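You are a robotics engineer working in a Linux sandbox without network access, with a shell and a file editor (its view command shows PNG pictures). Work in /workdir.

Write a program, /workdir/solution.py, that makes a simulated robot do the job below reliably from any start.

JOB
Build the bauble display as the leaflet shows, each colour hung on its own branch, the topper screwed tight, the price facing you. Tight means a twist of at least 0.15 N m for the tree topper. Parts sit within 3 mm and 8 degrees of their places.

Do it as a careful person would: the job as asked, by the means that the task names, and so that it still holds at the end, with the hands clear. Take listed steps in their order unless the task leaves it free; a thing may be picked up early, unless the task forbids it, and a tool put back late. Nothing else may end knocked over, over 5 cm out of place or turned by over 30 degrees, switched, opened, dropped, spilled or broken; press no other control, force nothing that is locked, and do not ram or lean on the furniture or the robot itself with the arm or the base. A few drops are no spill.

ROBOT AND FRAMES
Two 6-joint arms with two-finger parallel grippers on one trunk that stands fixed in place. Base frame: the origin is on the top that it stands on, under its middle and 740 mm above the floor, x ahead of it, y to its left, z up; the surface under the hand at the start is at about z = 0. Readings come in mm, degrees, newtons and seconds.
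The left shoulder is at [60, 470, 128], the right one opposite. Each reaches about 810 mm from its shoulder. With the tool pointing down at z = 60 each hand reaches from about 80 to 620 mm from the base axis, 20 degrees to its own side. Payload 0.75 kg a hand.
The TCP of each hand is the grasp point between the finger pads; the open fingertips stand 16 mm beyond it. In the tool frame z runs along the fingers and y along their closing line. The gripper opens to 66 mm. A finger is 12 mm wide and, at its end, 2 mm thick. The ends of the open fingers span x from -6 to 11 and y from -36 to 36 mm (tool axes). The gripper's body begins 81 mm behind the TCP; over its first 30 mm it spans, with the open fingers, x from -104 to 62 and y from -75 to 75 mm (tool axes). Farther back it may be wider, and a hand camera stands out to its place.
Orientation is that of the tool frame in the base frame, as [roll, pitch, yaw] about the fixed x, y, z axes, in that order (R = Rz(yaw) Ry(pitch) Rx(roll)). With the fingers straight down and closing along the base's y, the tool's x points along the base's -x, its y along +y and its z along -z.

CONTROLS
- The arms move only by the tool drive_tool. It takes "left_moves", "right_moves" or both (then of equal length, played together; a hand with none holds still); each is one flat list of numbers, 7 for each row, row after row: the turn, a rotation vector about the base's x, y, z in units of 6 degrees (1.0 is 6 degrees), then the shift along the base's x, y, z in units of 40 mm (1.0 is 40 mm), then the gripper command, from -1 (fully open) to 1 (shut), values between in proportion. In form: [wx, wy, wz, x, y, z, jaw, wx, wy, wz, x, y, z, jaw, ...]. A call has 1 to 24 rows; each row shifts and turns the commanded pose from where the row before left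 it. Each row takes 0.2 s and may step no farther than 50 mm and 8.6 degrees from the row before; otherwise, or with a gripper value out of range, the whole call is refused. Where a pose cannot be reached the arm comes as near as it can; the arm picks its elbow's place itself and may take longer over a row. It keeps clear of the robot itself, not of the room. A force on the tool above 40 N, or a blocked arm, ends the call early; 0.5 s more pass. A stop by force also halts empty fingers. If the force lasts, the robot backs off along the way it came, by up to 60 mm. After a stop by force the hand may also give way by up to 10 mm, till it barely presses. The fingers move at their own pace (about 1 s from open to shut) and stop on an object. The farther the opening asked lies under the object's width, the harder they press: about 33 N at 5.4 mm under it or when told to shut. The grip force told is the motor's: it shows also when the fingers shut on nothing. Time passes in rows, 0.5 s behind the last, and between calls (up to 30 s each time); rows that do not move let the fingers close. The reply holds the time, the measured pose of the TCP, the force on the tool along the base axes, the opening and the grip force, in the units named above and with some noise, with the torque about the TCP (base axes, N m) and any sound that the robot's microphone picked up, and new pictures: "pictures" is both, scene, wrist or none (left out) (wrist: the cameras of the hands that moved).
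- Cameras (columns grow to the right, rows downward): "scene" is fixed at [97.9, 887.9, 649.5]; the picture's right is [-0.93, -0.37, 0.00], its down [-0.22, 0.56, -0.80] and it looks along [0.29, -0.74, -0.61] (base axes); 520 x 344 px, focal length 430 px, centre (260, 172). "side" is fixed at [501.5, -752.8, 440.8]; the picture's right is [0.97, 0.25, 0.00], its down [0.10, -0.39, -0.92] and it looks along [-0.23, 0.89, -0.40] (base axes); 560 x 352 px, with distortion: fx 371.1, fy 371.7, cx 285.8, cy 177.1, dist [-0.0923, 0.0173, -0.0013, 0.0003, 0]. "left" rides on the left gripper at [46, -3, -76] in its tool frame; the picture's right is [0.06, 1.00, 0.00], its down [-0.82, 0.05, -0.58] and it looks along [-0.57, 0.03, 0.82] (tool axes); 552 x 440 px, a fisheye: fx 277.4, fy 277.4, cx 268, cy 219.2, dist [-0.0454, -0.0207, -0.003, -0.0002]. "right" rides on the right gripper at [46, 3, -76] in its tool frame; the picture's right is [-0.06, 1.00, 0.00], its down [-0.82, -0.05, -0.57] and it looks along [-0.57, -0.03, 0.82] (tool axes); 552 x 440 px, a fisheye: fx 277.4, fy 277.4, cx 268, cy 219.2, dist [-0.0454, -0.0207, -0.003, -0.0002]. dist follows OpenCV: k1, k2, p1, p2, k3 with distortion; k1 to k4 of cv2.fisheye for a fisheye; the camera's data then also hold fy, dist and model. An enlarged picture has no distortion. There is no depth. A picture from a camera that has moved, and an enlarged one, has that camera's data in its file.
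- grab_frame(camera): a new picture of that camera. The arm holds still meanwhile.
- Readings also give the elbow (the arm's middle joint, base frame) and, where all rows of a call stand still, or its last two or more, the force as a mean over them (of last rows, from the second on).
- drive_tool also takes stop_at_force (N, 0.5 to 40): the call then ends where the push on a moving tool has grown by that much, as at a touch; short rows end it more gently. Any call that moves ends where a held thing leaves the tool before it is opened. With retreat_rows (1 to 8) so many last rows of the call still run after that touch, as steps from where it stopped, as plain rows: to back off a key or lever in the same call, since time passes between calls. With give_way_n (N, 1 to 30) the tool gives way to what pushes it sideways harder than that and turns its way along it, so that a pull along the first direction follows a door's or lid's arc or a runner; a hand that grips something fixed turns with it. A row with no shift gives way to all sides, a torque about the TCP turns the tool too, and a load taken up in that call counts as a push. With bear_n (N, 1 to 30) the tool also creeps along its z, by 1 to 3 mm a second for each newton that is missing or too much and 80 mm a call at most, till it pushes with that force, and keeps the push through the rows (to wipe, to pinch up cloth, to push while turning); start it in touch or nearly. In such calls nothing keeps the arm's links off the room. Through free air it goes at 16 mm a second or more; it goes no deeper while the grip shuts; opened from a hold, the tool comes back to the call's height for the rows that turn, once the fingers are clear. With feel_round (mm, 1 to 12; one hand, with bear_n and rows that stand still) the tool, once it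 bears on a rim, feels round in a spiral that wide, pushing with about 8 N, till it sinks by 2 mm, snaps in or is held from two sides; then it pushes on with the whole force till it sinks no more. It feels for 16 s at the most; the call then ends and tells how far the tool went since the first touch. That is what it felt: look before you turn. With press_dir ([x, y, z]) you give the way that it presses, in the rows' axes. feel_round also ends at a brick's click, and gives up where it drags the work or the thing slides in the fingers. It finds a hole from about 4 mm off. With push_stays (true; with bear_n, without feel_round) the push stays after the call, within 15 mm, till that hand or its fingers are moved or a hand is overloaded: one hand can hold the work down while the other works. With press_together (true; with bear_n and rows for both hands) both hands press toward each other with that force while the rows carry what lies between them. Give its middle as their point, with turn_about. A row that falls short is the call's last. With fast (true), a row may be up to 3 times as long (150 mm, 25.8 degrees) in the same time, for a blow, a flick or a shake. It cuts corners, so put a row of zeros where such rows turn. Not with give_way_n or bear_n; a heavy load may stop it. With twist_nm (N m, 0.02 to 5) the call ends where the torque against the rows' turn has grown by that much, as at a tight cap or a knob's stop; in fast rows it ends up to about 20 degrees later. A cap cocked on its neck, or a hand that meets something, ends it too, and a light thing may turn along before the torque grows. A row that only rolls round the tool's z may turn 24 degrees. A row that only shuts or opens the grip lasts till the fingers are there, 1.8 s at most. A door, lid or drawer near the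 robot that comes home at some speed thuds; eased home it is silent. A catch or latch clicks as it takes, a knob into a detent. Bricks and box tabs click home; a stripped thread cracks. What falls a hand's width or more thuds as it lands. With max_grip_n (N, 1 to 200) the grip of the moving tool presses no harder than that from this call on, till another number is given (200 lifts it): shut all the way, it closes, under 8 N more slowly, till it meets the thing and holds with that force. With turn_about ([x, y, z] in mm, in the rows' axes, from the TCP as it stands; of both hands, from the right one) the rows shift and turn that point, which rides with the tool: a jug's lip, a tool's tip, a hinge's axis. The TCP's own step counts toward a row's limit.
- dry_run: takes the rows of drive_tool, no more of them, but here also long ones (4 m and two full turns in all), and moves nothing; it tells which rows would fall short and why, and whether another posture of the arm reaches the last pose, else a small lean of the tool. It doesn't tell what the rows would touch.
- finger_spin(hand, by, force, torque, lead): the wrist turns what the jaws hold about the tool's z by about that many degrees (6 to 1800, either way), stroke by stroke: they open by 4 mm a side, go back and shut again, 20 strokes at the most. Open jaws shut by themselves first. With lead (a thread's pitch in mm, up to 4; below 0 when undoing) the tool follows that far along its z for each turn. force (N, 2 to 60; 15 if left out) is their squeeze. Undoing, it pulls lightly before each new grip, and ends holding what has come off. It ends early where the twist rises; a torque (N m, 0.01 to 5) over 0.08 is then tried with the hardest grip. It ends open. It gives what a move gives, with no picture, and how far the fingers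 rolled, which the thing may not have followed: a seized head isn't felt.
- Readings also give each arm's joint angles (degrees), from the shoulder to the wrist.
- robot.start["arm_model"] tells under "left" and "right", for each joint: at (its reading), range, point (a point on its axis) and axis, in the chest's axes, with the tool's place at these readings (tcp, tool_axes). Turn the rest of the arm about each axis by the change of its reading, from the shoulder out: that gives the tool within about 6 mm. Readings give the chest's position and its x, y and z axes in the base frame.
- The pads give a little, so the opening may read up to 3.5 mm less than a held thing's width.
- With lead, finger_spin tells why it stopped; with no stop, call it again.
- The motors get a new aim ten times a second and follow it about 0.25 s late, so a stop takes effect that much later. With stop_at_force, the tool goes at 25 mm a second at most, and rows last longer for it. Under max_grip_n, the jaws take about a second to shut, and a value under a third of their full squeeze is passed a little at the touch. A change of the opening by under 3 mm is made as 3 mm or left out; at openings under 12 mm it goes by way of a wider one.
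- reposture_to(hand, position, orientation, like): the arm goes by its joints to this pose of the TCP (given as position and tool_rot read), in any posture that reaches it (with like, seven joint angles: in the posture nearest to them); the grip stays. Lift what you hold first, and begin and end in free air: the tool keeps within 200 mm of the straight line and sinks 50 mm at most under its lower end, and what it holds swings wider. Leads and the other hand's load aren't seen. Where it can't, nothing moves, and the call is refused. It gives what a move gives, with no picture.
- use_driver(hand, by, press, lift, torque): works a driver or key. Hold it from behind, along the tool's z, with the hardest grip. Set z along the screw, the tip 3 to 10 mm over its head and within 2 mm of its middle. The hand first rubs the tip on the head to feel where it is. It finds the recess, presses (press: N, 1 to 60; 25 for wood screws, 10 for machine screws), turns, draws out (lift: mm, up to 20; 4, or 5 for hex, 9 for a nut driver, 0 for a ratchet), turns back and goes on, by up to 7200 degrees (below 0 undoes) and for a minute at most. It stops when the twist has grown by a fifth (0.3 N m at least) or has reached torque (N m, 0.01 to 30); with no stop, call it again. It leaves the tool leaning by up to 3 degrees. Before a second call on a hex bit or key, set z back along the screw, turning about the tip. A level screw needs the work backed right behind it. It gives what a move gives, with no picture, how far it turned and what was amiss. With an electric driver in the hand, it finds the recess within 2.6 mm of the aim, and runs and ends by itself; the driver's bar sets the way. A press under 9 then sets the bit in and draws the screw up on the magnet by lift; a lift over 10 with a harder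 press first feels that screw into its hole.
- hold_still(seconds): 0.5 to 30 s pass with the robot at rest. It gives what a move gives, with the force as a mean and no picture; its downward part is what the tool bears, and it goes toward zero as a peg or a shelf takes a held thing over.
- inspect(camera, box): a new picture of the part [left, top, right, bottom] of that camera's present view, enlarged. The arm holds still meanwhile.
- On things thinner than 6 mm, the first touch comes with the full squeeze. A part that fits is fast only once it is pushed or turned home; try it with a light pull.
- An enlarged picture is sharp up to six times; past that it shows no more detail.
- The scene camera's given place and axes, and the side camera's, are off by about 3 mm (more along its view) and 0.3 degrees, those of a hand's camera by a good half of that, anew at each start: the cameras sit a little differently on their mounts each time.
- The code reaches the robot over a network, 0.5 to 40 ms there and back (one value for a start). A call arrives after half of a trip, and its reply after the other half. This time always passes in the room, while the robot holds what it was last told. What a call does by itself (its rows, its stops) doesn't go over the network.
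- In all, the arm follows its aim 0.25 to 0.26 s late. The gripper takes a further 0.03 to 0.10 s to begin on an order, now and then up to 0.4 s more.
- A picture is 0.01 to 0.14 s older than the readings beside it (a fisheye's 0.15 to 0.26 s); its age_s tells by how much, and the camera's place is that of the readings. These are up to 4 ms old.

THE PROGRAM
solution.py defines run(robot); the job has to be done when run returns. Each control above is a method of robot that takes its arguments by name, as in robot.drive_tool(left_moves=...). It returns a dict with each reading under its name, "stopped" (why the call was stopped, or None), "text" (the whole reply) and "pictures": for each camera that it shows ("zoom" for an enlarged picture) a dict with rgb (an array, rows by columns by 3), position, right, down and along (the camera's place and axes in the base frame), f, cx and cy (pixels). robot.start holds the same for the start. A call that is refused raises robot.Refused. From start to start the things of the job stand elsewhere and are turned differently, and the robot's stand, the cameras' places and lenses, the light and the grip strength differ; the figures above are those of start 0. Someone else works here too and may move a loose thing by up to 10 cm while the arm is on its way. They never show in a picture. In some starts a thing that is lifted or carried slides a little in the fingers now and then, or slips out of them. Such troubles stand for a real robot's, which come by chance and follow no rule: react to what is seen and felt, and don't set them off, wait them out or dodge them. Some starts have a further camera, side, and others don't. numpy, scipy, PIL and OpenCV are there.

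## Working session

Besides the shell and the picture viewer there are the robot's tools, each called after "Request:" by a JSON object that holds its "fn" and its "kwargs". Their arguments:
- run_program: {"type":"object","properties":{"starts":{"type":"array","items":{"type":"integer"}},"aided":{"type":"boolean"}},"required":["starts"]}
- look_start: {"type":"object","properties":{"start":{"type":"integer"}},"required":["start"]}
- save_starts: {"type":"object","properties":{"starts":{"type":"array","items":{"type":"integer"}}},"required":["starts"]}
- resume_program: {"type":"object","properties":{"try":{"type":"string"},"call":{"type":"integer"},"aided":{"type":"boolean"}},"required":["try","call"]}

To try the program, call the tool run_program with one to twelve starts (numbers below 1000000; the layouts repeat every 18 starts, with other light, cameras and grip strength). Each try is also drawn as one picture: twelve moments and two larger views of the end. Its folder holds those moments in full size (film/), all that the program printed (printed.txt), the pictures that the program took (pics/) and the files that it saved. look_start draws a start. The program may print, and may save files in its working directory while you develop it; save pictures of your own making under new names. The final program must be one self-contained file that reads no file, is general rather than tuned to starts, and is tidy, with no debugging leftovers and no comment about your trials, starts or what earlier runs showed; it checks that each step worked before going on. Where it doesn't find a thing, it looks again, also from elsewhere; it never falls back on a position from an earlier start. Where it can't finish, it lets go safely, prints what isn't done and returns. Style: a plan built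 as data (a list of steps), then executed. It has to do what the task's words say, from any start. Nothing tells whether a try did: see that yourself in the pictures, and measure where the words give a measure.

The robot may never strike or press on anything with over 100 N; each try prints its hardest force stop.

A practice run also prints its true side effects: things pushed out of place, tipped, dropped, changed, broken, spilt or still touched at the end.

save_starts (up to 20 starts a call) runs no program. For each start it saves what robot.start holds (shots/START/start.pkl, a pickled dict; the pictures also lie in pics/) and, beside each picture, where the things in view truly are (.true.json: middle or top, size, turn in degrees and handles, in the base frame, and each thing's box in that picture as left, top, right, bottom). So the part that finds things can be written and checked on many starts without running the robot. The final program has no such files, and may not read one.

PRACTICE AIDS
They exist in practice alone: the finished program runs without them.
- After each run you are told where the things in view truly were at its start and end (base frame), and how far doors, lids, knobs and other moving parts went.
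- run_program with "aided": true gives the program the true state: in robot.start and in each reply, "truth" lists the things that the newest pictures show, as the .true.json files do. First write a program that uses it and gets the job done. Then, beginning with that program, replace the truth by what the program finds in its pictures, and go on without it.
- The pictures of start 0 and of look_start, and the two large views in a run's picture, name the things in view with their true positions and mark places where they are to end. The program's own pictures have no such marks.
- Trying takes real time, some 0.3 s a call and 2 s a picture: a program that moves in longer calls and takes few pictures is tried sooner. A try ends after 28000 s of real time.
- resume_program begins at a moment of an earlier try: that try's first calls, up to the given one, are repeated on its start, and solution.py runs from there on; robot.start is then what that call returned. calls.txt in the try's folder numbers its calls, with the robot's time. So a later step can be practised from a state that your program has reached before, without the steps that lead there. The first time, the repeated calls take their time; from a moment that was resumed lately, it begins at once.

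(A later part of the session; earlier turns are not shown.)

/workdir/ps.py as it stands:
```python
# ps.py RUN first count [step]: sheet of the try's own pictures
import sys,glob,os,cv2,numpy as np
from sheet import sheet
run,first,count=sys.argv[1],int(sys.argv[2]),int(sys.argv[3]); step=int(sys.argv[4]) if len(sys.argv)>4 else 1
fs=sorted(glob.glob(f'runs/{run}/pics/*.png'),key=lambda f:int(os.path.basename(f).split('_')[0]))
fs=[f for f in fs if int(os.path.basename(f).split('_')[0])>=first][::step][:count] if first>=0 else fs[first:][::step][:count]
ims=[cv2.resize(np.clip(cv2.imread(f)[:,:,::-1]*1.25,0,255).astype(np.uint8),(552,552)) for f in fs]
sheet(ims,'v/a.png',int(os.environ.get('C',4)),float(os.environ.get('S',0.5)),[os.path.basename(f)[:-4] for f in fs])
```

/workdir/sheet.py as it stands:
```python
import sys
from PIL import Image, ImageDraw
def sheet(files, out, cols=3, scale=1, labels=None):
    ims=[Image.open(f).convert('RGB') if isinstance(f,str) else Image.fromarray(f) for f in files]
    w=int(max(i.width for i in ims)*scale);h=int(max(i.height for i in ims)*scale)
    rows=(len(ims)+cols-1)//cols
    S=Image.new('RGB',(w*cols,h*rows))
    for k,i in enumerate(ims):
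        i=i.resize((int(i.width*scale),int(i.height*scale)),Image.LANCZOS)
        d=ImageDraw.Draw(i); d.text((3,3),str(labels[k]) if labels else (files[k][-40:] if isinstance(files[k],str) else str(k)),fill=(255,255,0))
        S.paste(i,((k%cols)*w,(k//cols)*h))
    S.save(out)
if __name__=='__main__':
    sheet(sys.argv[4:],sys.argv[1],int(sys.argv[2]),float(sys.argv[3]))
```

View /workdir/v/a.png

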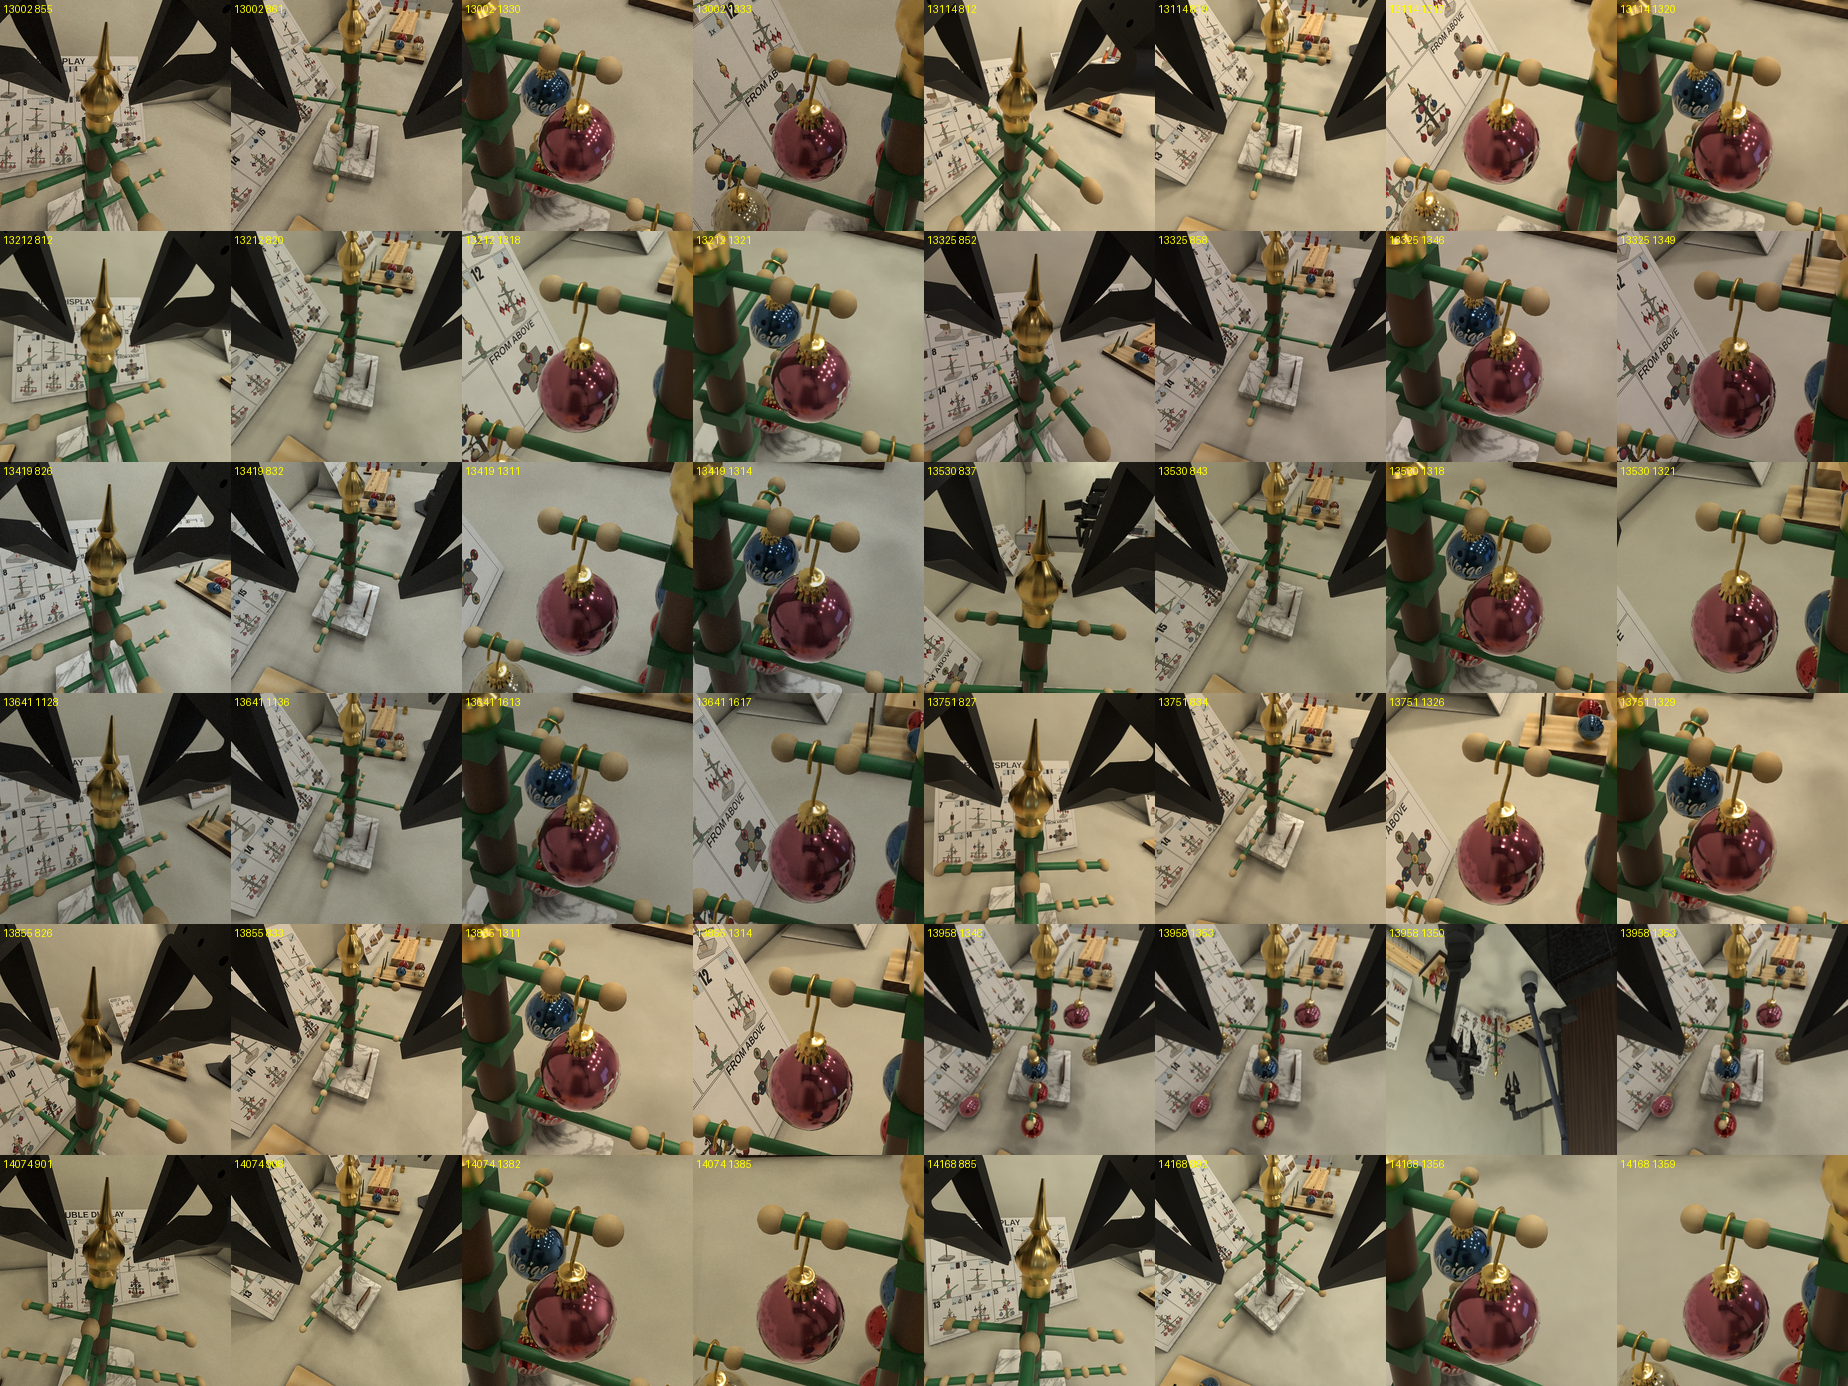

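View /workdir/runs/064_start13958/film.png

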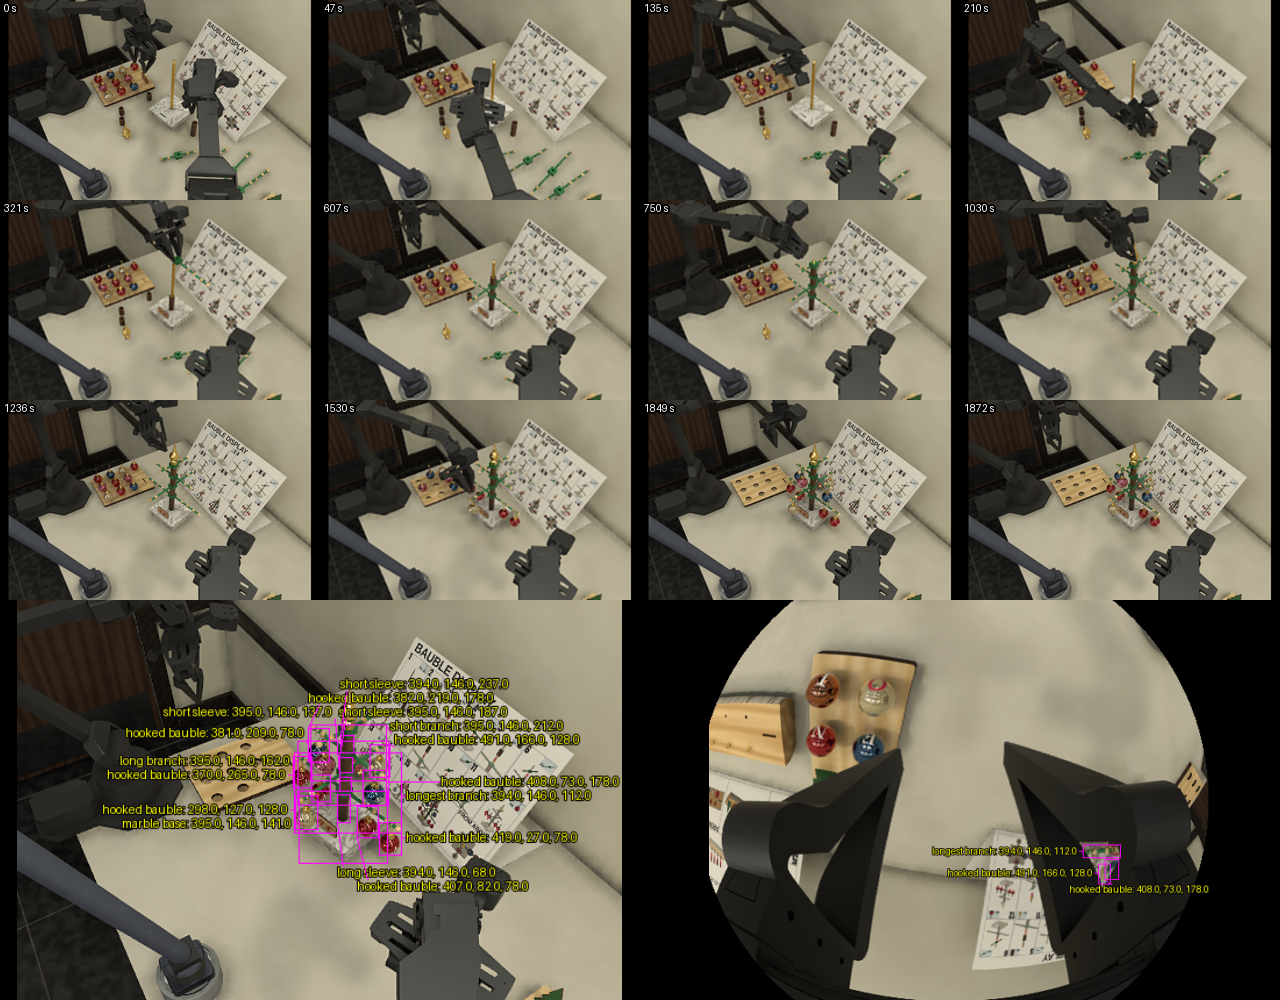

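```bash
cd /workdir && C=6 S=0.55 python ps.py 064_start13958 -30 24; sed -n 1205,1260p runs/064_start13958/calls.txt | awk '{printf "%s %s %s; ", $1,$2,$4}'; grep -n "stop\|left the\|slip" runs/064_start13958/calls.txt | tail
```

```text
1205 1750.8 hold_still; 1206 1750.8 inspect; 1207 1752.3 drive_tool; 1208 1754.0 drive_tool; 1209 1756.7 drive_tool; 1210 1757.9 drive_tool; 1211 1759.1 hold_still; 1212 1759.1 inspect; 1213 1760.5 drive_tool; 1214 1761.2 drive_tool; 1215 1762.0 drive_tool; 1216 1763.2 hold_still; 1217 1763.2 inspect; 1218 1764.2 drive_tool; 1219 1765.0 drive_tool; 1220 1765.7 drive_tool; 1221 1766.6 drive_tool; 1222 1767.5 drive_tool; 1223 1769.3 drive_tool; 1224 1770.5 hold_still; 1225 1770.5 inspect; 1226 1774.3 drive_tool; 1227 1776.0 drive_tool; 1228 1776.8 drive_tool; 1229 1776.8 grab_frame; 1230 1779.1 drive_tool; 1231 1780.8 drive_tool; 1232 1782.0 hold_still; 1233 1782.1 inspect; 1234 1788.0 drive_tool; 1235 1790.1 drive_tool; 1236 1791.8 drive_tool; 1237 1793.0 hold_still; 1238 1793.1 inspect; 1239 1794.4 drive_tool; 1240 1795.9 drive_tool; 1241 1797.2 drive_tool; 1242 1798.5 hold_still; 1243 1798.5 inspect; 1244 1800.4 drive_tool; 1245 1802.1 drive_tool; 1246 1803.9 drive_tool; 1247 1805.2 drive_tool; 1248 1806.4 hold_still; 1249 1806.4 inspect; 1250 1807.8 drive_tool; 1251 1809.7 drive_tool; 1252 1811.0 hold_still; 1253 1811.0 inspect; 1254 1813.1 drive_tool; 1255 1814.4 hold_still; 1256 1814.4 inspect; 1257 1816.5 drive_tool; 1258 1817.8 hold_still; 1259 1817.8 inspect; 1260 1825.1 drive_tool; 
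```

View /workdir/v/a.png

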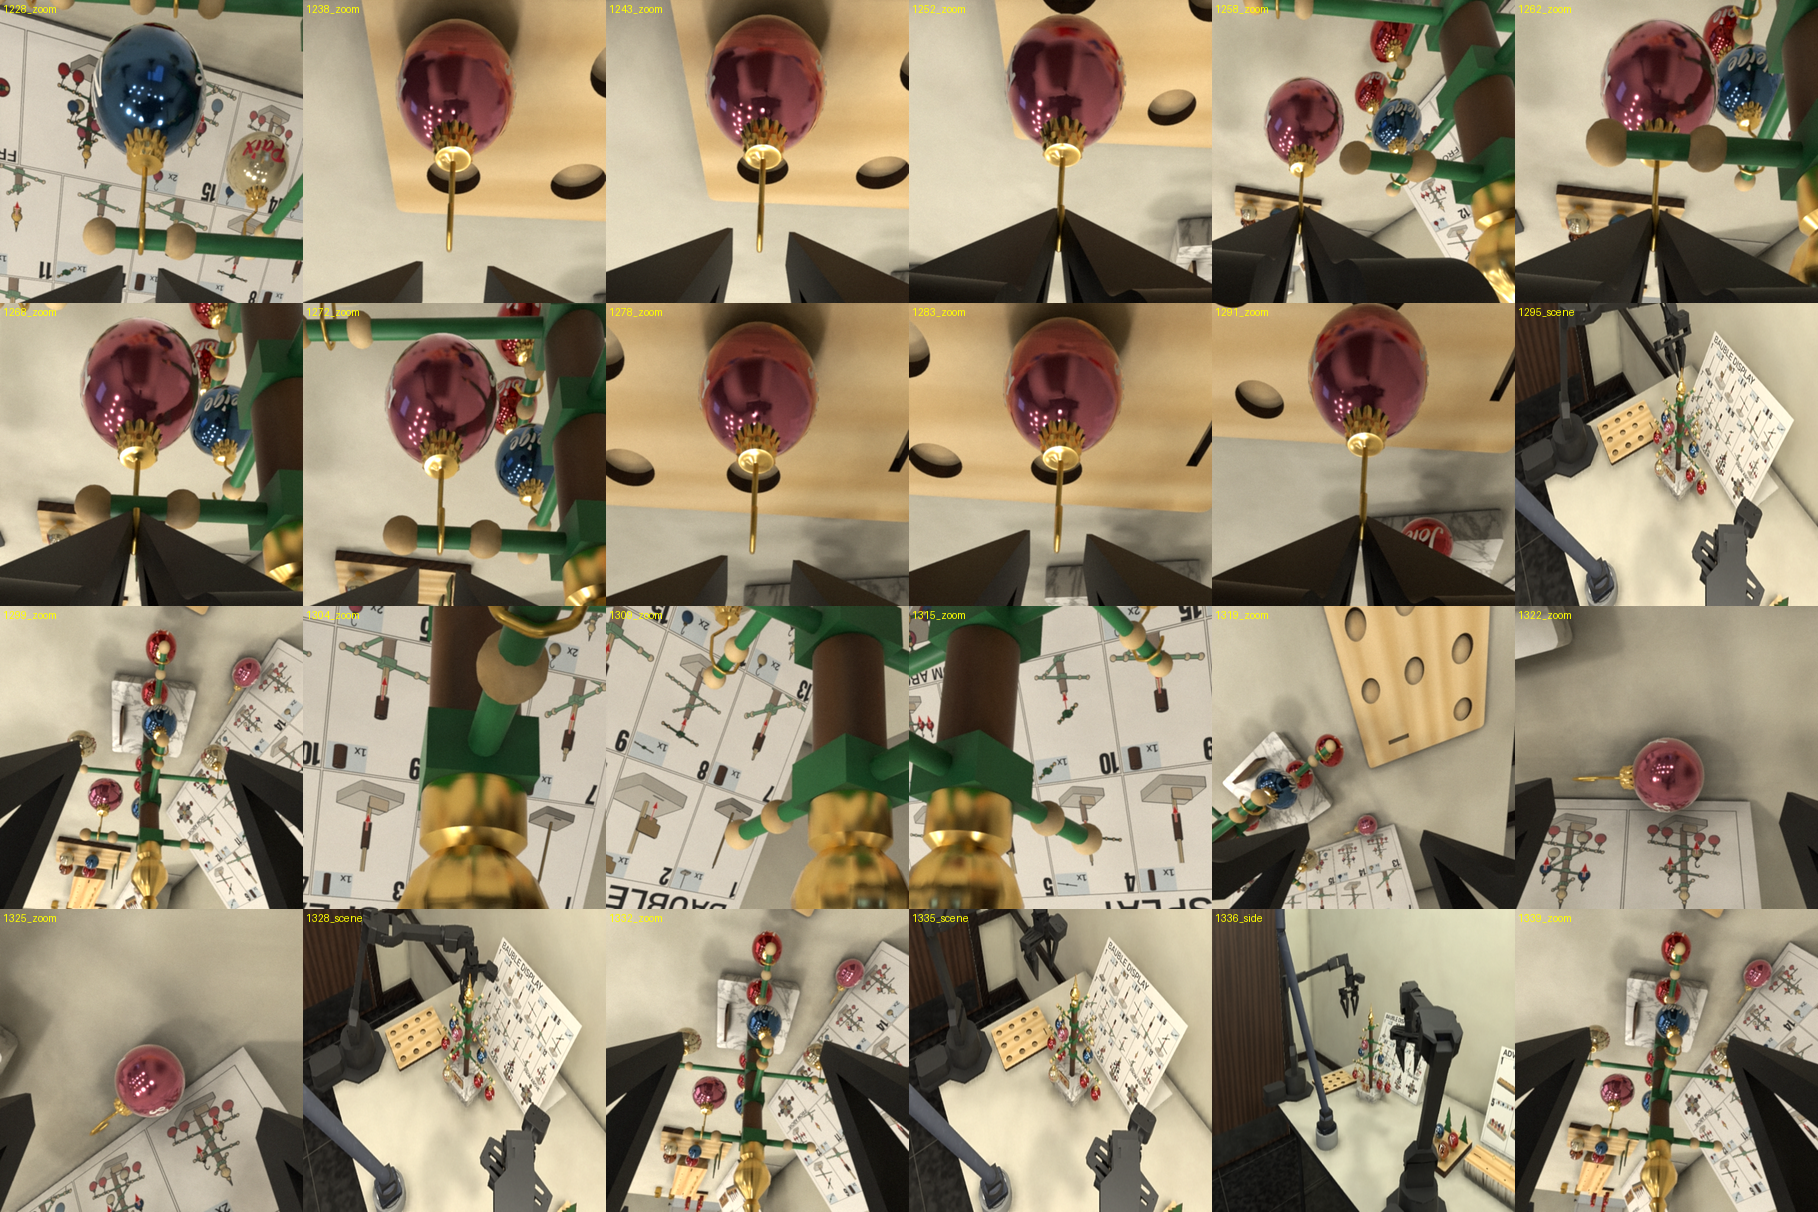

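```bash
cd /workdir && cat src/g_hands.py
```

```text
# ---------------------------------------------------------------- taking and putting down

def strain(arm, tool):
    """Grows as a pose gets awkward: a wrist that is twisted, folded or nearly straight, an elbow that is nearly straight."""
    q = arm.posture(tool)
    if q is None:
        return 99.0
    return abs(q[3]) / 30 + 3 * ramp(abs(q[5]), 90, 165) + 3 * ramp(q[4], 90, 120) + 6 * ramp(abs(q[4]), 25, 5) + 8 * ramp(q[2], 50, 25)


def stretched(arm, tool):
    """Whether the arm would be nearly straight, or too short, for a pose."""
    q = joints_for(arm.side, tool)
    return q is None or q[2] < 38


def backed(tool, distance):
    return tool @ pose((0, 0, -distance))


def lowest(tool, opening):
    """The height of the hand's lowest point."""
    return carry(tool, np.vstack([PALM.cloud[:, :3], fingers(round(opening)).cloud[:, :3]]))[:, 2].min()


def standoff(thing, tool):
    """The pose from which the fingers go straight in, with their tips just higher than the thing."""
    cloud = thing.body.cloud_at(thing.place)
    rise = (cloud[:, 2] + cloud[:, 3]).max() + 12 - carry(tool, PAD)[2]
    return backed(tool, float(np.clip(rise / max(0.3, -tool[2, 2]), 38, 85)))


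def choose_grip(cell, arm, thing, grips, onward=None):
    """The best grip to take a thing where it is: with room, a clear view, and unlike those tried before.

    onward(thing, grip) tells the room for what follows.
    """
    room, rated = cell.room(arm, [thing], -12), []
    points = thing.body.cloud[np.linalg.norm(thing.body.cloud[:, :3], axis=1) < 60, :3]
    for flip, grip in product(thing.kind.flips, grips):
        place = thing.place @ flip
        tool = place @ grip.tool
        if lowest(tool, grip.opening) < 0:
            continue
        gap = arm.spare([tool, standoff(thing, tool), shifted(tool, [0, 0, 40])], room, grip.opening)
        if gap > 1 and onward:
            gap = min(gap, onward(thing, grip))
        if gap > 1:
            camera = backed(tool, 25) @ arm.mount
            view = in_sight(camera[:3, 3], carry(place, points), [(*part, 1.0) for part in cell.cover(camera, thing, place)]).mean()
            stale = sum(ramp(np.linalg.norm(difference(tool, tried)[3:]), 45, 0) for tried in thing.tried)
            rated.append((min(gap, 12) + 12 * view - 5 * stale - strain(arm, tool) / 2 - 0.002 * len(rated), grip, place))
    if not rated:
        return None
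    _, grip, thing.place = max(rated, key=lambda entry: entry[0])
    return grip


def take(cell, arm, thing, grip):
    """One attempt to take a thing. Tells whether the hand has it; if not, its place is known anew."""
    known, arm.grip, arm.opening = thing.place, grip, grip.opening
    start = standoff(thing, known @ grip.tool)
    arm.travel(start, cell.room(arm))
    thing.tried.append(start)
    for doubt, moved, back, within in ((min(24, 3 + 7 * len(thing.tried)), 12, 14, 3), (4, 20, 0, 1.8)):
        if not cell.see(arm, thing, doubt):
            break
        if np.linalg.norm(difference(thing.place, known) * [1, 1, 1, 2, 2, 0.5]) > moved:
            thing.tried.pop()
            arm.retrace()
            return False
        if np.linalg.norm(arm.settle(backed(thing.place @ grip.tool, back), within=within)) > within + 4:
            note("BLOCKED", difference(arm.tool, backed(thing.place @ grip.tool, back)))
            break
    else:
        if lift(cell, arm, thing):
            return True
    arm.move(start)
    cell.find_again(thing, arm, known[:3, 3])
    return False


def lift(cell, arm, thing):
    """Shuts the hand on a thing and lifts it. Tells whether it came along; if not, the hand is open again."""
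    place, tool = thing.place, thing.place @ arm.grip.tool
    arm.close()
    note("take", thing.name, carry(tool, PAD) - carry(arm.tool, PAD), arm.width)
    if not arm.pinches():
        arm.open_to(arm.grip.opening)
        return False
    if np.linalg.norm(difference(place, thing.home) * [1, 1, 1, 5, 5, 1]) < 20:
        thing.home = place
    arm.held, arm.taken, arm.trace = thing, place, []
    thing.in_hand, thing.place = inverse(arm.tool) @ place, None
    arm.move(shifted(tool, [0, 0, 40]), 10)
    if not (cell.see_in_hand(arm) or arm.width > 0.3):
        arm.move(tool, 10)
        arm.release(place)
    arm.trace = []
    return arm.held is thing


def check_grip(cell, arm, picture=None):
    if not (arm.pinches() and cell.see_in_hand(arm, picture)):
        raise BadGrip(arm)


def pick(cell, arm, thing, grips, onward=None):
    """Takes a thing by the best of some grips. Tells False where none of them will do."""
    for _ in range(6):
        grip = choose_grip(cell, arm, thing, grips, onward)
        if grip is None:
            return False
        if take(cell, arm, thing, grip):
            return True
    raise Trouble("the %s hand does not get hold of the %s" % (arm.side, thing.name))


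def let_go(arm, place, back=45, opening=None):
    """Opens the hand on a thing that has come to some place, and draws it back along the fingers."""
    arm.release(place, opening)
    arm.trace = []
    arm.move(backed(arm.tool, back), 10)
    arm.trace = []


def handy_place(cell, arm, rest, grips):
    """A pose on the bare table, or None, at which an arm can rest what it holds in some way, and the left hand can take it well."""
    thing, left, rated = arm.held, cell.left, []
    room, later = cell.room(arm, [left], -50), cell.room(left, [cell.right], -50)
    grips = [grip for grip in grips if lowest(rest @ grip.tool, grip.opening) > 0]
    if not grips or lowest(rest @ inverse(thing.in_hand), arm.grip.opening) < -3:
        return None

    def ease(hand, tool, room):
        return min(20, hand.spare([tool, backed(tool, 45), shifted(tool, [0, 0, 40])], room, arm.grip.opening)) - 2 * strain(hand, tool)

    for x, y, turned in product(range(170, 460, 30), range(-200, 330, 30), spun(20, rest)):
        place = shifted(turned, [x, y, 0])
        cost = strain(arm, place @ inverse(thing.in_hand)) + np.hypot(x - 230, y - 60) / 150
        gap = min(room.gaps(thing.body, place)) if cost < 8 else 0
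        if gap > 10:
            tools = sorted((place @ grip.tool for grip in grips[::1 + len(grips) // 12]), key=lambda tool: strain(left, tool))[:4]
            rated.append((cost + strain(left, tools[0]) - gap / 6, place, tools))
    best = (0, None)
    for _, place, tools in sorted(rated, key=lambda entry: entry[0])[:150]:
        rating = min(ease(arm, place @ inverse(thing.in_hand), room), max(ease(left, tool, later) for tool in tools))
        best = (rating, place) if rating > best[0] + 2 else best
    return best[1]


def from_above(place):
    """The grips on a ball at some place in which the fingers point downward and close about level."""
    return [grip for grip in Bauble.loose_grips if place[2] @ grip.tool[:, 2] < -0.62 and abs(place[2] @ grip.tool[:, 1]) < 0.25]


def clear_of_hook(grip):
    wire = np.c_[WIRE, np.where(WIRE[:, 2] < HOOK[0, 2], 7, 1)]
    return min(fingers(width).gap(grip.tool, wire) for width in (grip.span, grip.opening)) > 3


def nesting(cell, thing):
    """For a bauble that the left hand holds by its ball, a function of its pose in the hand.

    It tells how near to upright the hand can leave it in its seat in the tray, in degrees, and in which pose.
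    """
    arm, home, room = cell.left, thing.home, cell.room(cell.left, [thing])
    tools = np.array([tool for grip in from_above(home) for tool in [home @ grip.tool]
                      if arm.spare([tool, backed(tool, 45), shifted(tool, [0, 0, 40])], room, grip.opening) > 3])

    def best(in_hand):
        places = tools.reshape(-1, 4, 4) @ in_hand
        costs = [np.linalg.norm(difference(place, home)[3:] * [1, 1, 0.3]) for place in places]
        return next(((costs[k], places[k]) for k in np.argsort(costs) if min(room.gaps(thing.body, places[k])) > 3), (np.inf, home))

    return best


def resting_place(cell, arm):
    """Where to leave what a hand holds: in the tray that it came from, else standing on the table, else lying there as it lay."""
    thing, kind = arm.held, arm.held.kind
    if arm.grip in Bauble.loose_grips:
        return pose(thing.home[:3, 3], nesting(cell, thing)(thing.in_hand)[1][:3, :3])
    if isinstance(kind, (Bauble, Tag)):
        return thing.home
    for rest, grips in ((kind.standing[0], kind.grips), (pose(R=arm.taken[:3, :3]), kind.loose_grips)):
        cloud = kind.body.cloud_at(rest)
        place = handy_place(cell, arm, shifted(rest, [0, 0, -(cloud[:, 2] - cloud[:, 3]).min()]), grips)
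        if place is not None:
            return place
    raise Trouble("there is no room to put down the " + thing.name)


def put_down(cell, arm):
    thing, arm.held.goal, place = arm.held, None, resting_place(cell, arm)
    note("dry", arm.side[0], thing.name, place[:2, 3].round(), round(heading(place[:, 0])), round(lean(place)))
    arm.travel(shifted(place, [0, 0, 35]) @ inverse(thing.in_hand), cell.room(arm))
    cell.see_in_hand(arm)
    arm.settle(shifted(place, [0, 0, 5]) @ inverse(thing.in_hand), within=2)
    arm.move(shifted(place, [0, 0, -1.5]) @ inverse(thing.in_hand), 3, free=False)
    let_go(arm, place)
    if isinstance(thing.kind, Bauble):
        cell.find_again(thing, arm, place[:3, 3])


def stand_up(cell, thing):
    """Takes a bauble by its ball and sets it in the tray, as upright as one grip allows. Tells whether it could."""
    best = nesting(cell, thing)
    costs = {grip: best(inverse(grip.tool))[0] for grip in from_above(thing.place) if clear_of_hook(grip)}
    for worst in (8, 16, 30, 45, 60, 80, 100):
        if pick(cell, cell.left, thing, [grip for grip in costs if costs[grip] < worst]):
            put_down(cell, cell.left)
            return True
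    return False


def relay(cell, thing):
    """Has either hand put a thing where the left one can take it well. Tells whether one could."""
    if isinstance(thing.kind, Bauble):
        return stand_up(cell, thing)
    hands = ((cell.right, cell.left), (cell.left, cell.right))[::1 if thing.place[1, 3] < 50 else -1]
    for grips, (arm, other) in product((thing.kind.loose_grips, thing.kind.lying_grips), hands):
        cell.park(other)
        if pick(cell, arm, thing, grips):
            put_down(cell, arm)
            cell.park(cell.right)
            thing.tried = []
            return True
    return False


def fetch(cell, name, onward=None):
    """Gets a loose thing of some name into the left hand, unless it has one, and tells which."""
    left = cell.left
    for _ in range(6):
        if left.held or any(pick(cell, left, thing, thing.kind.grips, onward) for thing in cell.loose(name)):
            return left.held
        if not any(relay(cell, thing) for thing in cell.loose(name)):
            break
    raise Trouble("there is no room to take the " + name)
```

```bash
cd /workdir && cat src/f_cell.py
```

```text
# ---------------------------------------------------------------- the robot at its table

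TRUNK = Body([Rod((0, 0, 0), (0, 0, 900), 50)])
LEAFLET = Body([Solid([(x + 0.53 * z, y, z) for x in (518, 700) for y in (-140, 400) for z in (0, 280)])], 40)
MIDDLE, TALLEST = np.array([380.0, 100.0, 0.0]), 95.0
UNSURVEYED = Body([block((200, -800, 0), (800, -340, 88))], 40)
PARKED = {"left": pose((230, 400, 260), pointing(-20, 10)), "right": pose((230, -280, 250), pointing(20, 10))}
SURVEY = {"left": [((360, 410), 0), ((340, 400), -55), ((230, 220), -50), ((400, 280), -30), ((290, 60), -55), ((450, 50), -60)],
          "right": [((290, -190), 45), ((460, -200), 50), ((400, -90), 75), ((330, 30), 65)]}
FRINGE = {"left": [((110, 120), -90), ((100, 290), -90), ((180, 500), 0)], "right": [((120, -130), 90)]}


class Cell:
    def __init__(self, robot):
        self.robot, self.reply = robot, robot.start
        self.left, self.right = Arm(self, "left"), Arm(self, "right")
        self.things = [Thing(name, kind) for name, kind, count in KIT for _ in range(count)]
        self.base, self.leaflet = None, pose()
        cameras = robot.start["pictures"]
        self.fixed = sorted({"scene", "side"} & set(cameras), key=lambda name: np.linalg.norm(cameras[name]["position"] - MIDDLE))

    def call(self, control, **arguments):
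        try:
            reply = getattr(self.robot, control)(**arguments)
        except self.robot.Refused as refusal:
            raise Trouble("the robot has refused a call: %s" % refusal) from refusal
        if "left_position" in reply:
            self.reply = reply
            for arm in (self.left, self.right):
                arm.read = read_joints(arm.side, reply)
        return reply

    def loose(self, name):
        """The things of some name that are still to be fitted, the nearest to the left arm first."""
        things = [thing for thing in self.things if thing.name == name and thing.seat is None and thing.place is not None]
        return sorted(things, key=lambda thing: np.linalg.norm(thing.place[:3, 3] - SHOULDER["left"]))

    def fitted(self, name):
        return next(thing for thing in self.things if thing.name == name and thing.seat is not None)

    def room(self, arm, without=(), floor=0.0):
        """As long as a thing is lost, the whole table counts as covered with things."""
        other = self.right if arm is self.left else self.left
        clouds = [TRUNK.cloud] + ([] if other in without else [other.cloud()])
        clouds += [thing.body.cloud_at(thing.place) for thing in self.things
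                   if thing.place is not None and thing not in without]
        slabs = [(LEAFLET, self.leaflet), (UNSURVEYED, pose())]
        if self.base is not None:
            slabs += [] if SLAB in without else [(SLAB, self.base)]
            clouds += [] if POST in without else [POST.cloud_at(self.base)]
        return Room(TALLEST if any(thing.lost for thing in self.things) else floor, slabs, clouds)

    def go_and_see(self, arm, point, distances, azimuths, tilts, spare=25, above=0.1):
        """Takes the first of some views of a point that the arm can get to, and opens empty fingers out of the way."""
        room = self.room(arm)
        for azimuth, distance, tilt in product(azimuths, distances, tilts):
            tool = arm.view(point, distance, azimuth, tilt, above)
            if arm.spare([tool], room, WIDEST, arm.load) > spare:
                arm.travel(tool, room)
                if not arm.held and arm.opening < WIDEST:
                    arm.open_to(WIDEST)
                return True
        return False

    def rise(self):
        """Lifts both hands straight up, above the post if they can."""
        for arm in (self.left, self.right):
            lifts = [z for z in np.arange(10, STUD_TOP + 45 - arm.tool[2, 3], 10)
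                     if arm.straight(arm.tool, shifted(arm.tool, [0, 0, z + 15]), arm.q)]
            if lifts:
                arm.move(shifted(arm.tool, [0, 0, lifts[-1]]), 25)

    def park(self, arm):
        if np.linalg.norm(difference(arm.tool, PARKED[arm.side])) > 15:
            arm.travel(PARKED[arm.side], self.room(arm))

    def move_base(self, place):
        """Stands the base, with all that has been fitted to it, at a new place."""
        self.base = upright(*place[:2, 3], 0, heading(place[:, 0]))
        for thing in self.things:
            if thing.seat is not None:
                thing.place = self.base @ thing.seat

    def seat(self, thing):
        """Notes that a thing has got to its goal."""
        thing.seat, thing.place, thing.goal, thing.tried = thing.goal, self.base @ thing.goal, None, []

    def base_in(self, picture, yaw):
        """The base's pose, turned by about some yaw, from a wide picture: the post is a tall line on a white block."""
        feet = np.array(list(product(np.arange(200, 560, 3.0), np.arange(-200, 400, 3.0), [0])))
        clad = max([BASE_TOP] + [thing.seat[2, 3] + thing.kind.half for thing in self.things if thing.seat is not None and thing.kind.half])

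        def seen(materials, points):
            uv = picture.project(carry(inverse(picture.camera), (feet[:, None] + points).reshape(-1, 3)))
            return sample(cv2.GaussianBlur(sum(map(picture.material, materials)), (0, 0), 1.0), uv.reshape(len(feet), -1, 2))

        line = np.linspace((0, 0, 35), (0, 0, 280), 30)
        post = np.where(line[:, 2] > clad, seen(["brass"], line), seen(["brown", "green"], line)).mean(1)
        foot = feet[(post * (0.2 + seen(["marble"], ring(50, BASE_TOP, 12)).mean(1))).argmax()]
        shapes = SLAB.shapes + (POST.shapes if clad == BASE_TOP else [])
        fits = [fit_body([picture], shapes, upright(*foot, yaw + more), [8, 8, 3, 0.3, 0.3, 10], slide=10) for more in range(-45, 45, 15)]
        place, fit = max(fits, key=lambda found: found[1].support[0])
        note("base in", fit, place[:2, 3], heading(place[:, 0]))
        return upright(*place[:2, 3], 0, yaw + wrap(heading(place[:, 0]) - yaw, 90)) if fit.support[0] > 0.4 else None

    def spot_base(self, cameras):
        """The base's rough pose from the first of some cameras that shows it, or None."""
        for camera in cameras:
            data = self.call("grab_frame", camera=camera)["pictures"][camera]
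            place = self.base_in(Picture(data, table_tint(data["rgb"])), -90 if self.base is None else heading(self.base[:, 0]))
            if place is not None:
                return place

    def view_base(self, arm, turns, tilt, spread, spare=25, margin=45):
        """Looks at the base from one of some sides. Tells the picture, the base's pose in it and the fit, or None."""
        azimuths = heading(self.base[:3, 3] - SHOULDER[arm.side]) + np.array(turns)
        if not self.go_and_see(arm, carry(self.base, (0, 0, 130)), (310, 350, 280, 400), azimuths, (tilt, tilt / 2), spare):
            return None
        picture = arm.zoom(carry(self.base, np.vstack([rectangle(65, 65, 0), rectangle(65, 65, BASE_TOP), [(0, 0, STUD_TOP)]])), margin)
        cover = [(thing.body.shapes, thing.place) for thing in self.things if thing.seat is not None]
        cover += [(arm.held.body.shapes, arm.tool @ arm.held.in_hand)] if arm.held else []
        seen, fit = fit_body([picture], SLAB.shapes + POST.shapes, self.base, spread, cover,
                             slide=70, turns=range(-6, 7, 3), reaches=(14, 10, 6, 4, 2.5, 2))
        note("view base", [picture], fit, difference(seen, self.base))
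        return (picture, seen, fit) if fit.support[0] > 0.55 else None

    def follow_base(self):
        """Finds the base anew, as it may have been moved."""
        rough = self.spot_base(self.fixed)
        if rough is not None and np.linalg.norm(difference(rough, self.base) * [1, 1, 0, 0, 0, 3]) > 35:
            self.move_base(rough)
        for turned, tilt in ((-30, 10), (30, 30), (0, 20)):
            view = self.view_base(self.left, (turned, turned / 2), tilt, [20, 20, 1.5, 0.3, 0.3, 6])
            if view:
                return self.move_base(view[1])
            for picture in self.overview(self.left, self.base[:2, 3], heading(self.base[:3, 3] - SHOULDER["left"]) + turned, 260):
                rough = self.base_in(picture, heading(self.base[:, 0]))
                self.move_base(self.base if rough is None else rough)
        raise Trouble("the base is nowhere to be seen")

    def calibrate(self, arm, turns, rough):
        """Has an arm look at the base from some sides, with some tilts."""
        arm.calibrate_mount()
        for turned, tilt in turns:
            view = self.view_base(arm, turned * np.array([1, 0.8, 0.6, 0.4]), tilt, [20, 20, 20, 4, 4, 4],
                                  25 if arm.views else 33, 20 if len(arm.views) > 1 else 45)
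            if view is None:
                continue
            picture, seen, fit = view
            doubt = np.linalg.inv(fit.information) + np.diag([0.5] * 3 + [0.08] * 3) ** 2
            arm.views.append((arm.read, picture.camera, seen, np.linalg.cholesky(np.linalg.inv(doubt)).T))
            self.adjust(rough)
        if len(arm.views) < 3:
            raise Trouble("the %s camera does not see the base well" % arm.side)

    def adjust(self, rough):
        """Finds the base's place near a rough one, and both arms' joint offsets and camera mounts, from all their views."""
        spread = np.r_[12, 12, 5, np.tile(np.repeat([3.0, 0.7, 0.2], [6, 3, 3]), 2)]

        def adopt(x):
            self.base = nudged(rough, np.r_[x[:2], 0, 0, 0, x[2]])
            for arm, part in zip((self.left, self.right), np.split(x[3:].copy(), 2)):
                arm.offsets, arm.mount = part[:6], nudged(arm.seen_mount, part[6:])

        def misses(x):
            adopt(x)
            return np.hstack([self.left.misses(self.base), self.right.misses(self.base), x / spread])

        adopt(least_squares(misses, np.zeros(len(spread)), loss="soft_l1", f_scale=2.5).x)

    def cover(self, camera, thing, place):
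        """What may stand between a camera and a thing at some place."""
        sight = Rod(camera[:3, 3], place[:3, 3], 70)
        bodies = [(other.body, other.place) for other in self.things if other.place is not None and other is not thing]
        bodies += [(arm.held.body, arm.tool @ arm.held.in_hand) for arm in (self.left, self.right) if arm.held not in (None, thing)]
        bodies += [(POST, self.base), (SLAB, self.base)]
        return [(body.shapes, at) for body, at in bodies if sight.distance(body.cloud_at(at)[:, :3]).min() < 0]

    def overview(self, arm, spot, azimuth, radius=150):
        """A wide picture of the table round a spot, as a list that is empty where the arm can't get there."""
        point = np.array([*spot, 20.0])
        if not self.go_and_see(arm, point, (340, 300, 380), azimuth + np.array([0, -15, 15, -30, 30]), (0, 12), 20, 0.28):
            return []
        return [arm.zoom(point + np.vstack([ring(radius, 0, 8), ring(60, 80, 8)]), 2)]

    def survey(self, arm, turned=0, fringe=False):
        views = SURVEY[arm.side] + (FRINGE[arm.side] if fringe else [])
        return [picture for spot, azimuth in views for picture in self.overview(arm, spot, azimuth + turned)]

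    def forget_table(self):
        """Has the parts on the bare table looked for anew: a thing that was moved may have pushed them, and lie in their places."""
        for thing in self.things:
            if thing.seat is None and thing.goal is None and not isinstance(thing.kind, (Bauble, Tag)):
                thing.place = None

    def find_all(self, pictures, fallen=False):
        """Finds every loose thing whose place isn't known, with more views as long as one is missing."""
        more = product((25, -25, 0), (self.left, self.right))
        while True:
            recognise(pictures, self.things, fallen=fallen)
            missing = [thing.name for thing in self.things if thing.lost]
            if not missing:
                return
            turned, arm = next(more, (None, None))
            if arm is None:
                raise Lost("not found: " + ", ".join(missing))
            if turned < 0 and arm is self.left:
                self.forget_table()
            pictures = self.survey(arm, turned, fallen)
            self.park(arm)

    def prepare(self):
        """Calibrates both arms on the base and finds all the parts. The leaflet can stand no nearer than the tray's far edge."""
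        for thing in self.things:
            thing.place = None
        self.left.views, self.right.views = [], []
        self.rise()
        self.base = rough = self.spot_base(self.fixed + ["left", "right"])
        if rough is None:
            raise Trouble("the base is nowhere to be seen")
        self.park(self.right)
        self.calibrate(self.left, [(0, 20), (-45, 5), (-40, 30), (45, 30), (50, 5)], rough)
        self.park(self.left)
        self.calibrate(self.right, [(0, 20), (-35, 25), (35, 5), (30, 35), (-15, 35)], rough)
        pictures = []
        for arm in (self.right, self.left):
            pictures += self.survey(arm)
            self.park(arm)
        self.find_all(pictures)
        for thing in self.things:
            thing.home = thing.place
        self.leaflet = pose((max(0, self.loose("price tag")[0].place[0, 3] + 40 - LEAFLET.low[0]), 0, 0))

    def find_again(self, thing, arm, spot):
        """Looks for a thing that isn't where it was: first round a spot, then everywhere."""
        thing.place = thing.seat = thing.goal = None
        for turned in (0, 40, -40):
            if thing.lost:
                recognise(self.overview(arm, spot[:2], heading(spot - SHOULDER[arm.side]) + turned, 190), self.things, fallen=True)
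        if thing.lost:
            self.park(arm)
            self.find_all([], fallen=True)
        note("FOUND", thing.name, thing.place[:3, 3], lean(thing.place))
        if isinstance(thing.kind, Bauble) or lean(thing.place) > 3:
            self.study(thing)

    def study(self, thing):
        """Finds how high a thing lies and how it is turned, which may be any way, from two close views."""
        arm, centre, pictures = self.left, thing.place[:3, 3], []
        for turned in (20, -20):
            azimuths = heading(centre - SHOULDER["left"]) + turned * np.array([1, 2, 3, 0.4])
            if self.go_and_see(arm, centre, (200, 250, 300, 360), azimuths, (0, 20), 12, 0.25):
                pictures.append(arm.zoom(centre + np.vstack([ring(70, -15, 8), ring(40, 60, 8)]), 5))
        cover = [part for picture in pictures for part in self.cover(picture.camera, thing, thing.place)]
        if pictures and isinstance(thing.kind, Bauble):
            thing.place = fit_hook(pictures, thing, cover)
        elif pictures:
            thing.place = best_fit(pictures, thing.body.shapes, thing.place, [6, 6, 8, 3, 3, 10], cover, 40, 0.75)[0]
        note("study", pictures, thing.place[:3, 3], lean(thing.place))

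    def match(self, picture, thing, place, spread, doubt, turns=(0,), least=0.55):
        """The pose of a thing that lies within some millimetres of a guess, or None where too little of its outline shows."""
        scale = picture.f / np.linalg.norm(place[:3, 3] - picture.camera[:3, 3])
        found, fit = fit_body([picture], thing.body.shapes, place, spread, self.cover(picture.camera, thing, place),
                              slide=doubt * scale * (doubt > 2), turns=turns, reaches=(14, 10, 6, 4, 2.5, 2))
        note("match", thing.name, picture, fit, found, place, spread, doubt)
        return found if fit.counts[0] > 15 and fit.support[0] > least * thing.kind.crisp else None

    def close_up(self, arm, thing, place, also=()):
        near = thing.body.cloud[:, :3]
        points = carry(place, near[np.linalg.norm(near, axis=1) < 85])
        return arm.zoom(np.vstack([points, points.mean(0) + ring(35, 0, 4), *also]), 25)

    def see(self, arm, thing, doubt=10.0):
        """Renews the place of a thing from where the arm stands. Tells whether it is there."""
        found = self.match(self.close_up(arm, thing, thing.place), thing, thing.place, [doubt / 2, doubt / 2, 2, 0.8, 0.8, doubt], doubt)
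        if found is not None:
            thing.place = found
        return found is not None

    def miss_of(self, thing, seat, turns=(0, 40, -40)):
        """Goes and sees how far a thing is off a seat on the base. Tells None where it isn't there."""
        arm, place = self.left, self.base @ seat
        for turned in turns:
            azimuths = heading(self.base[:3, 1]) + turned + np.array([0, -15, 15, -30, 30])
            if self.go_and_see(arm, carry(place, (0, 0, 20)), (180, 210, 240, 280), azimuths, (20, 10, 40), 12, 0.2):
                found = self.match(self.close_up(arm, thing, place), thing, place, [3, 3, 3, 6, 6, 3], 8, range(-16, 17, 4))
                if found is not None:
                    return difference(found, place)

    def see_in_hand(self, arm, picture=None):
        """Renews the pose of the held thing, which can slide and swivel between the pads. Tells whether it is there."""
        thing, tool, pad = arm.held, arm.tool, pose(PAD)
        slip = difference(inverse(pad) @ thing.in_hand @ arm.grip.tool @ pad, pose()) * [1, 0, 1, 0, 1, 0]
        place = tool @ nudged(pad, slip) @ inverse(arm.grip.tool @ pad)
        picture = picture or self.close_up(arm, thing, place)
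        for slide, doubt, least in ((thing.kind.slide, 0, 0.9), (3, 0, 0.7), (3, 12, 0.6), (3, 0, 0.4)):
            found = self.match(picture, thing, place, play(place, tool @ pad, [slide, 0.4, slide, 0.8, 4, 0.8]), doubt, least=least)
            if found is not None:
                thing.in_hand = inverse(tool) @ found
                return True
        return False
```

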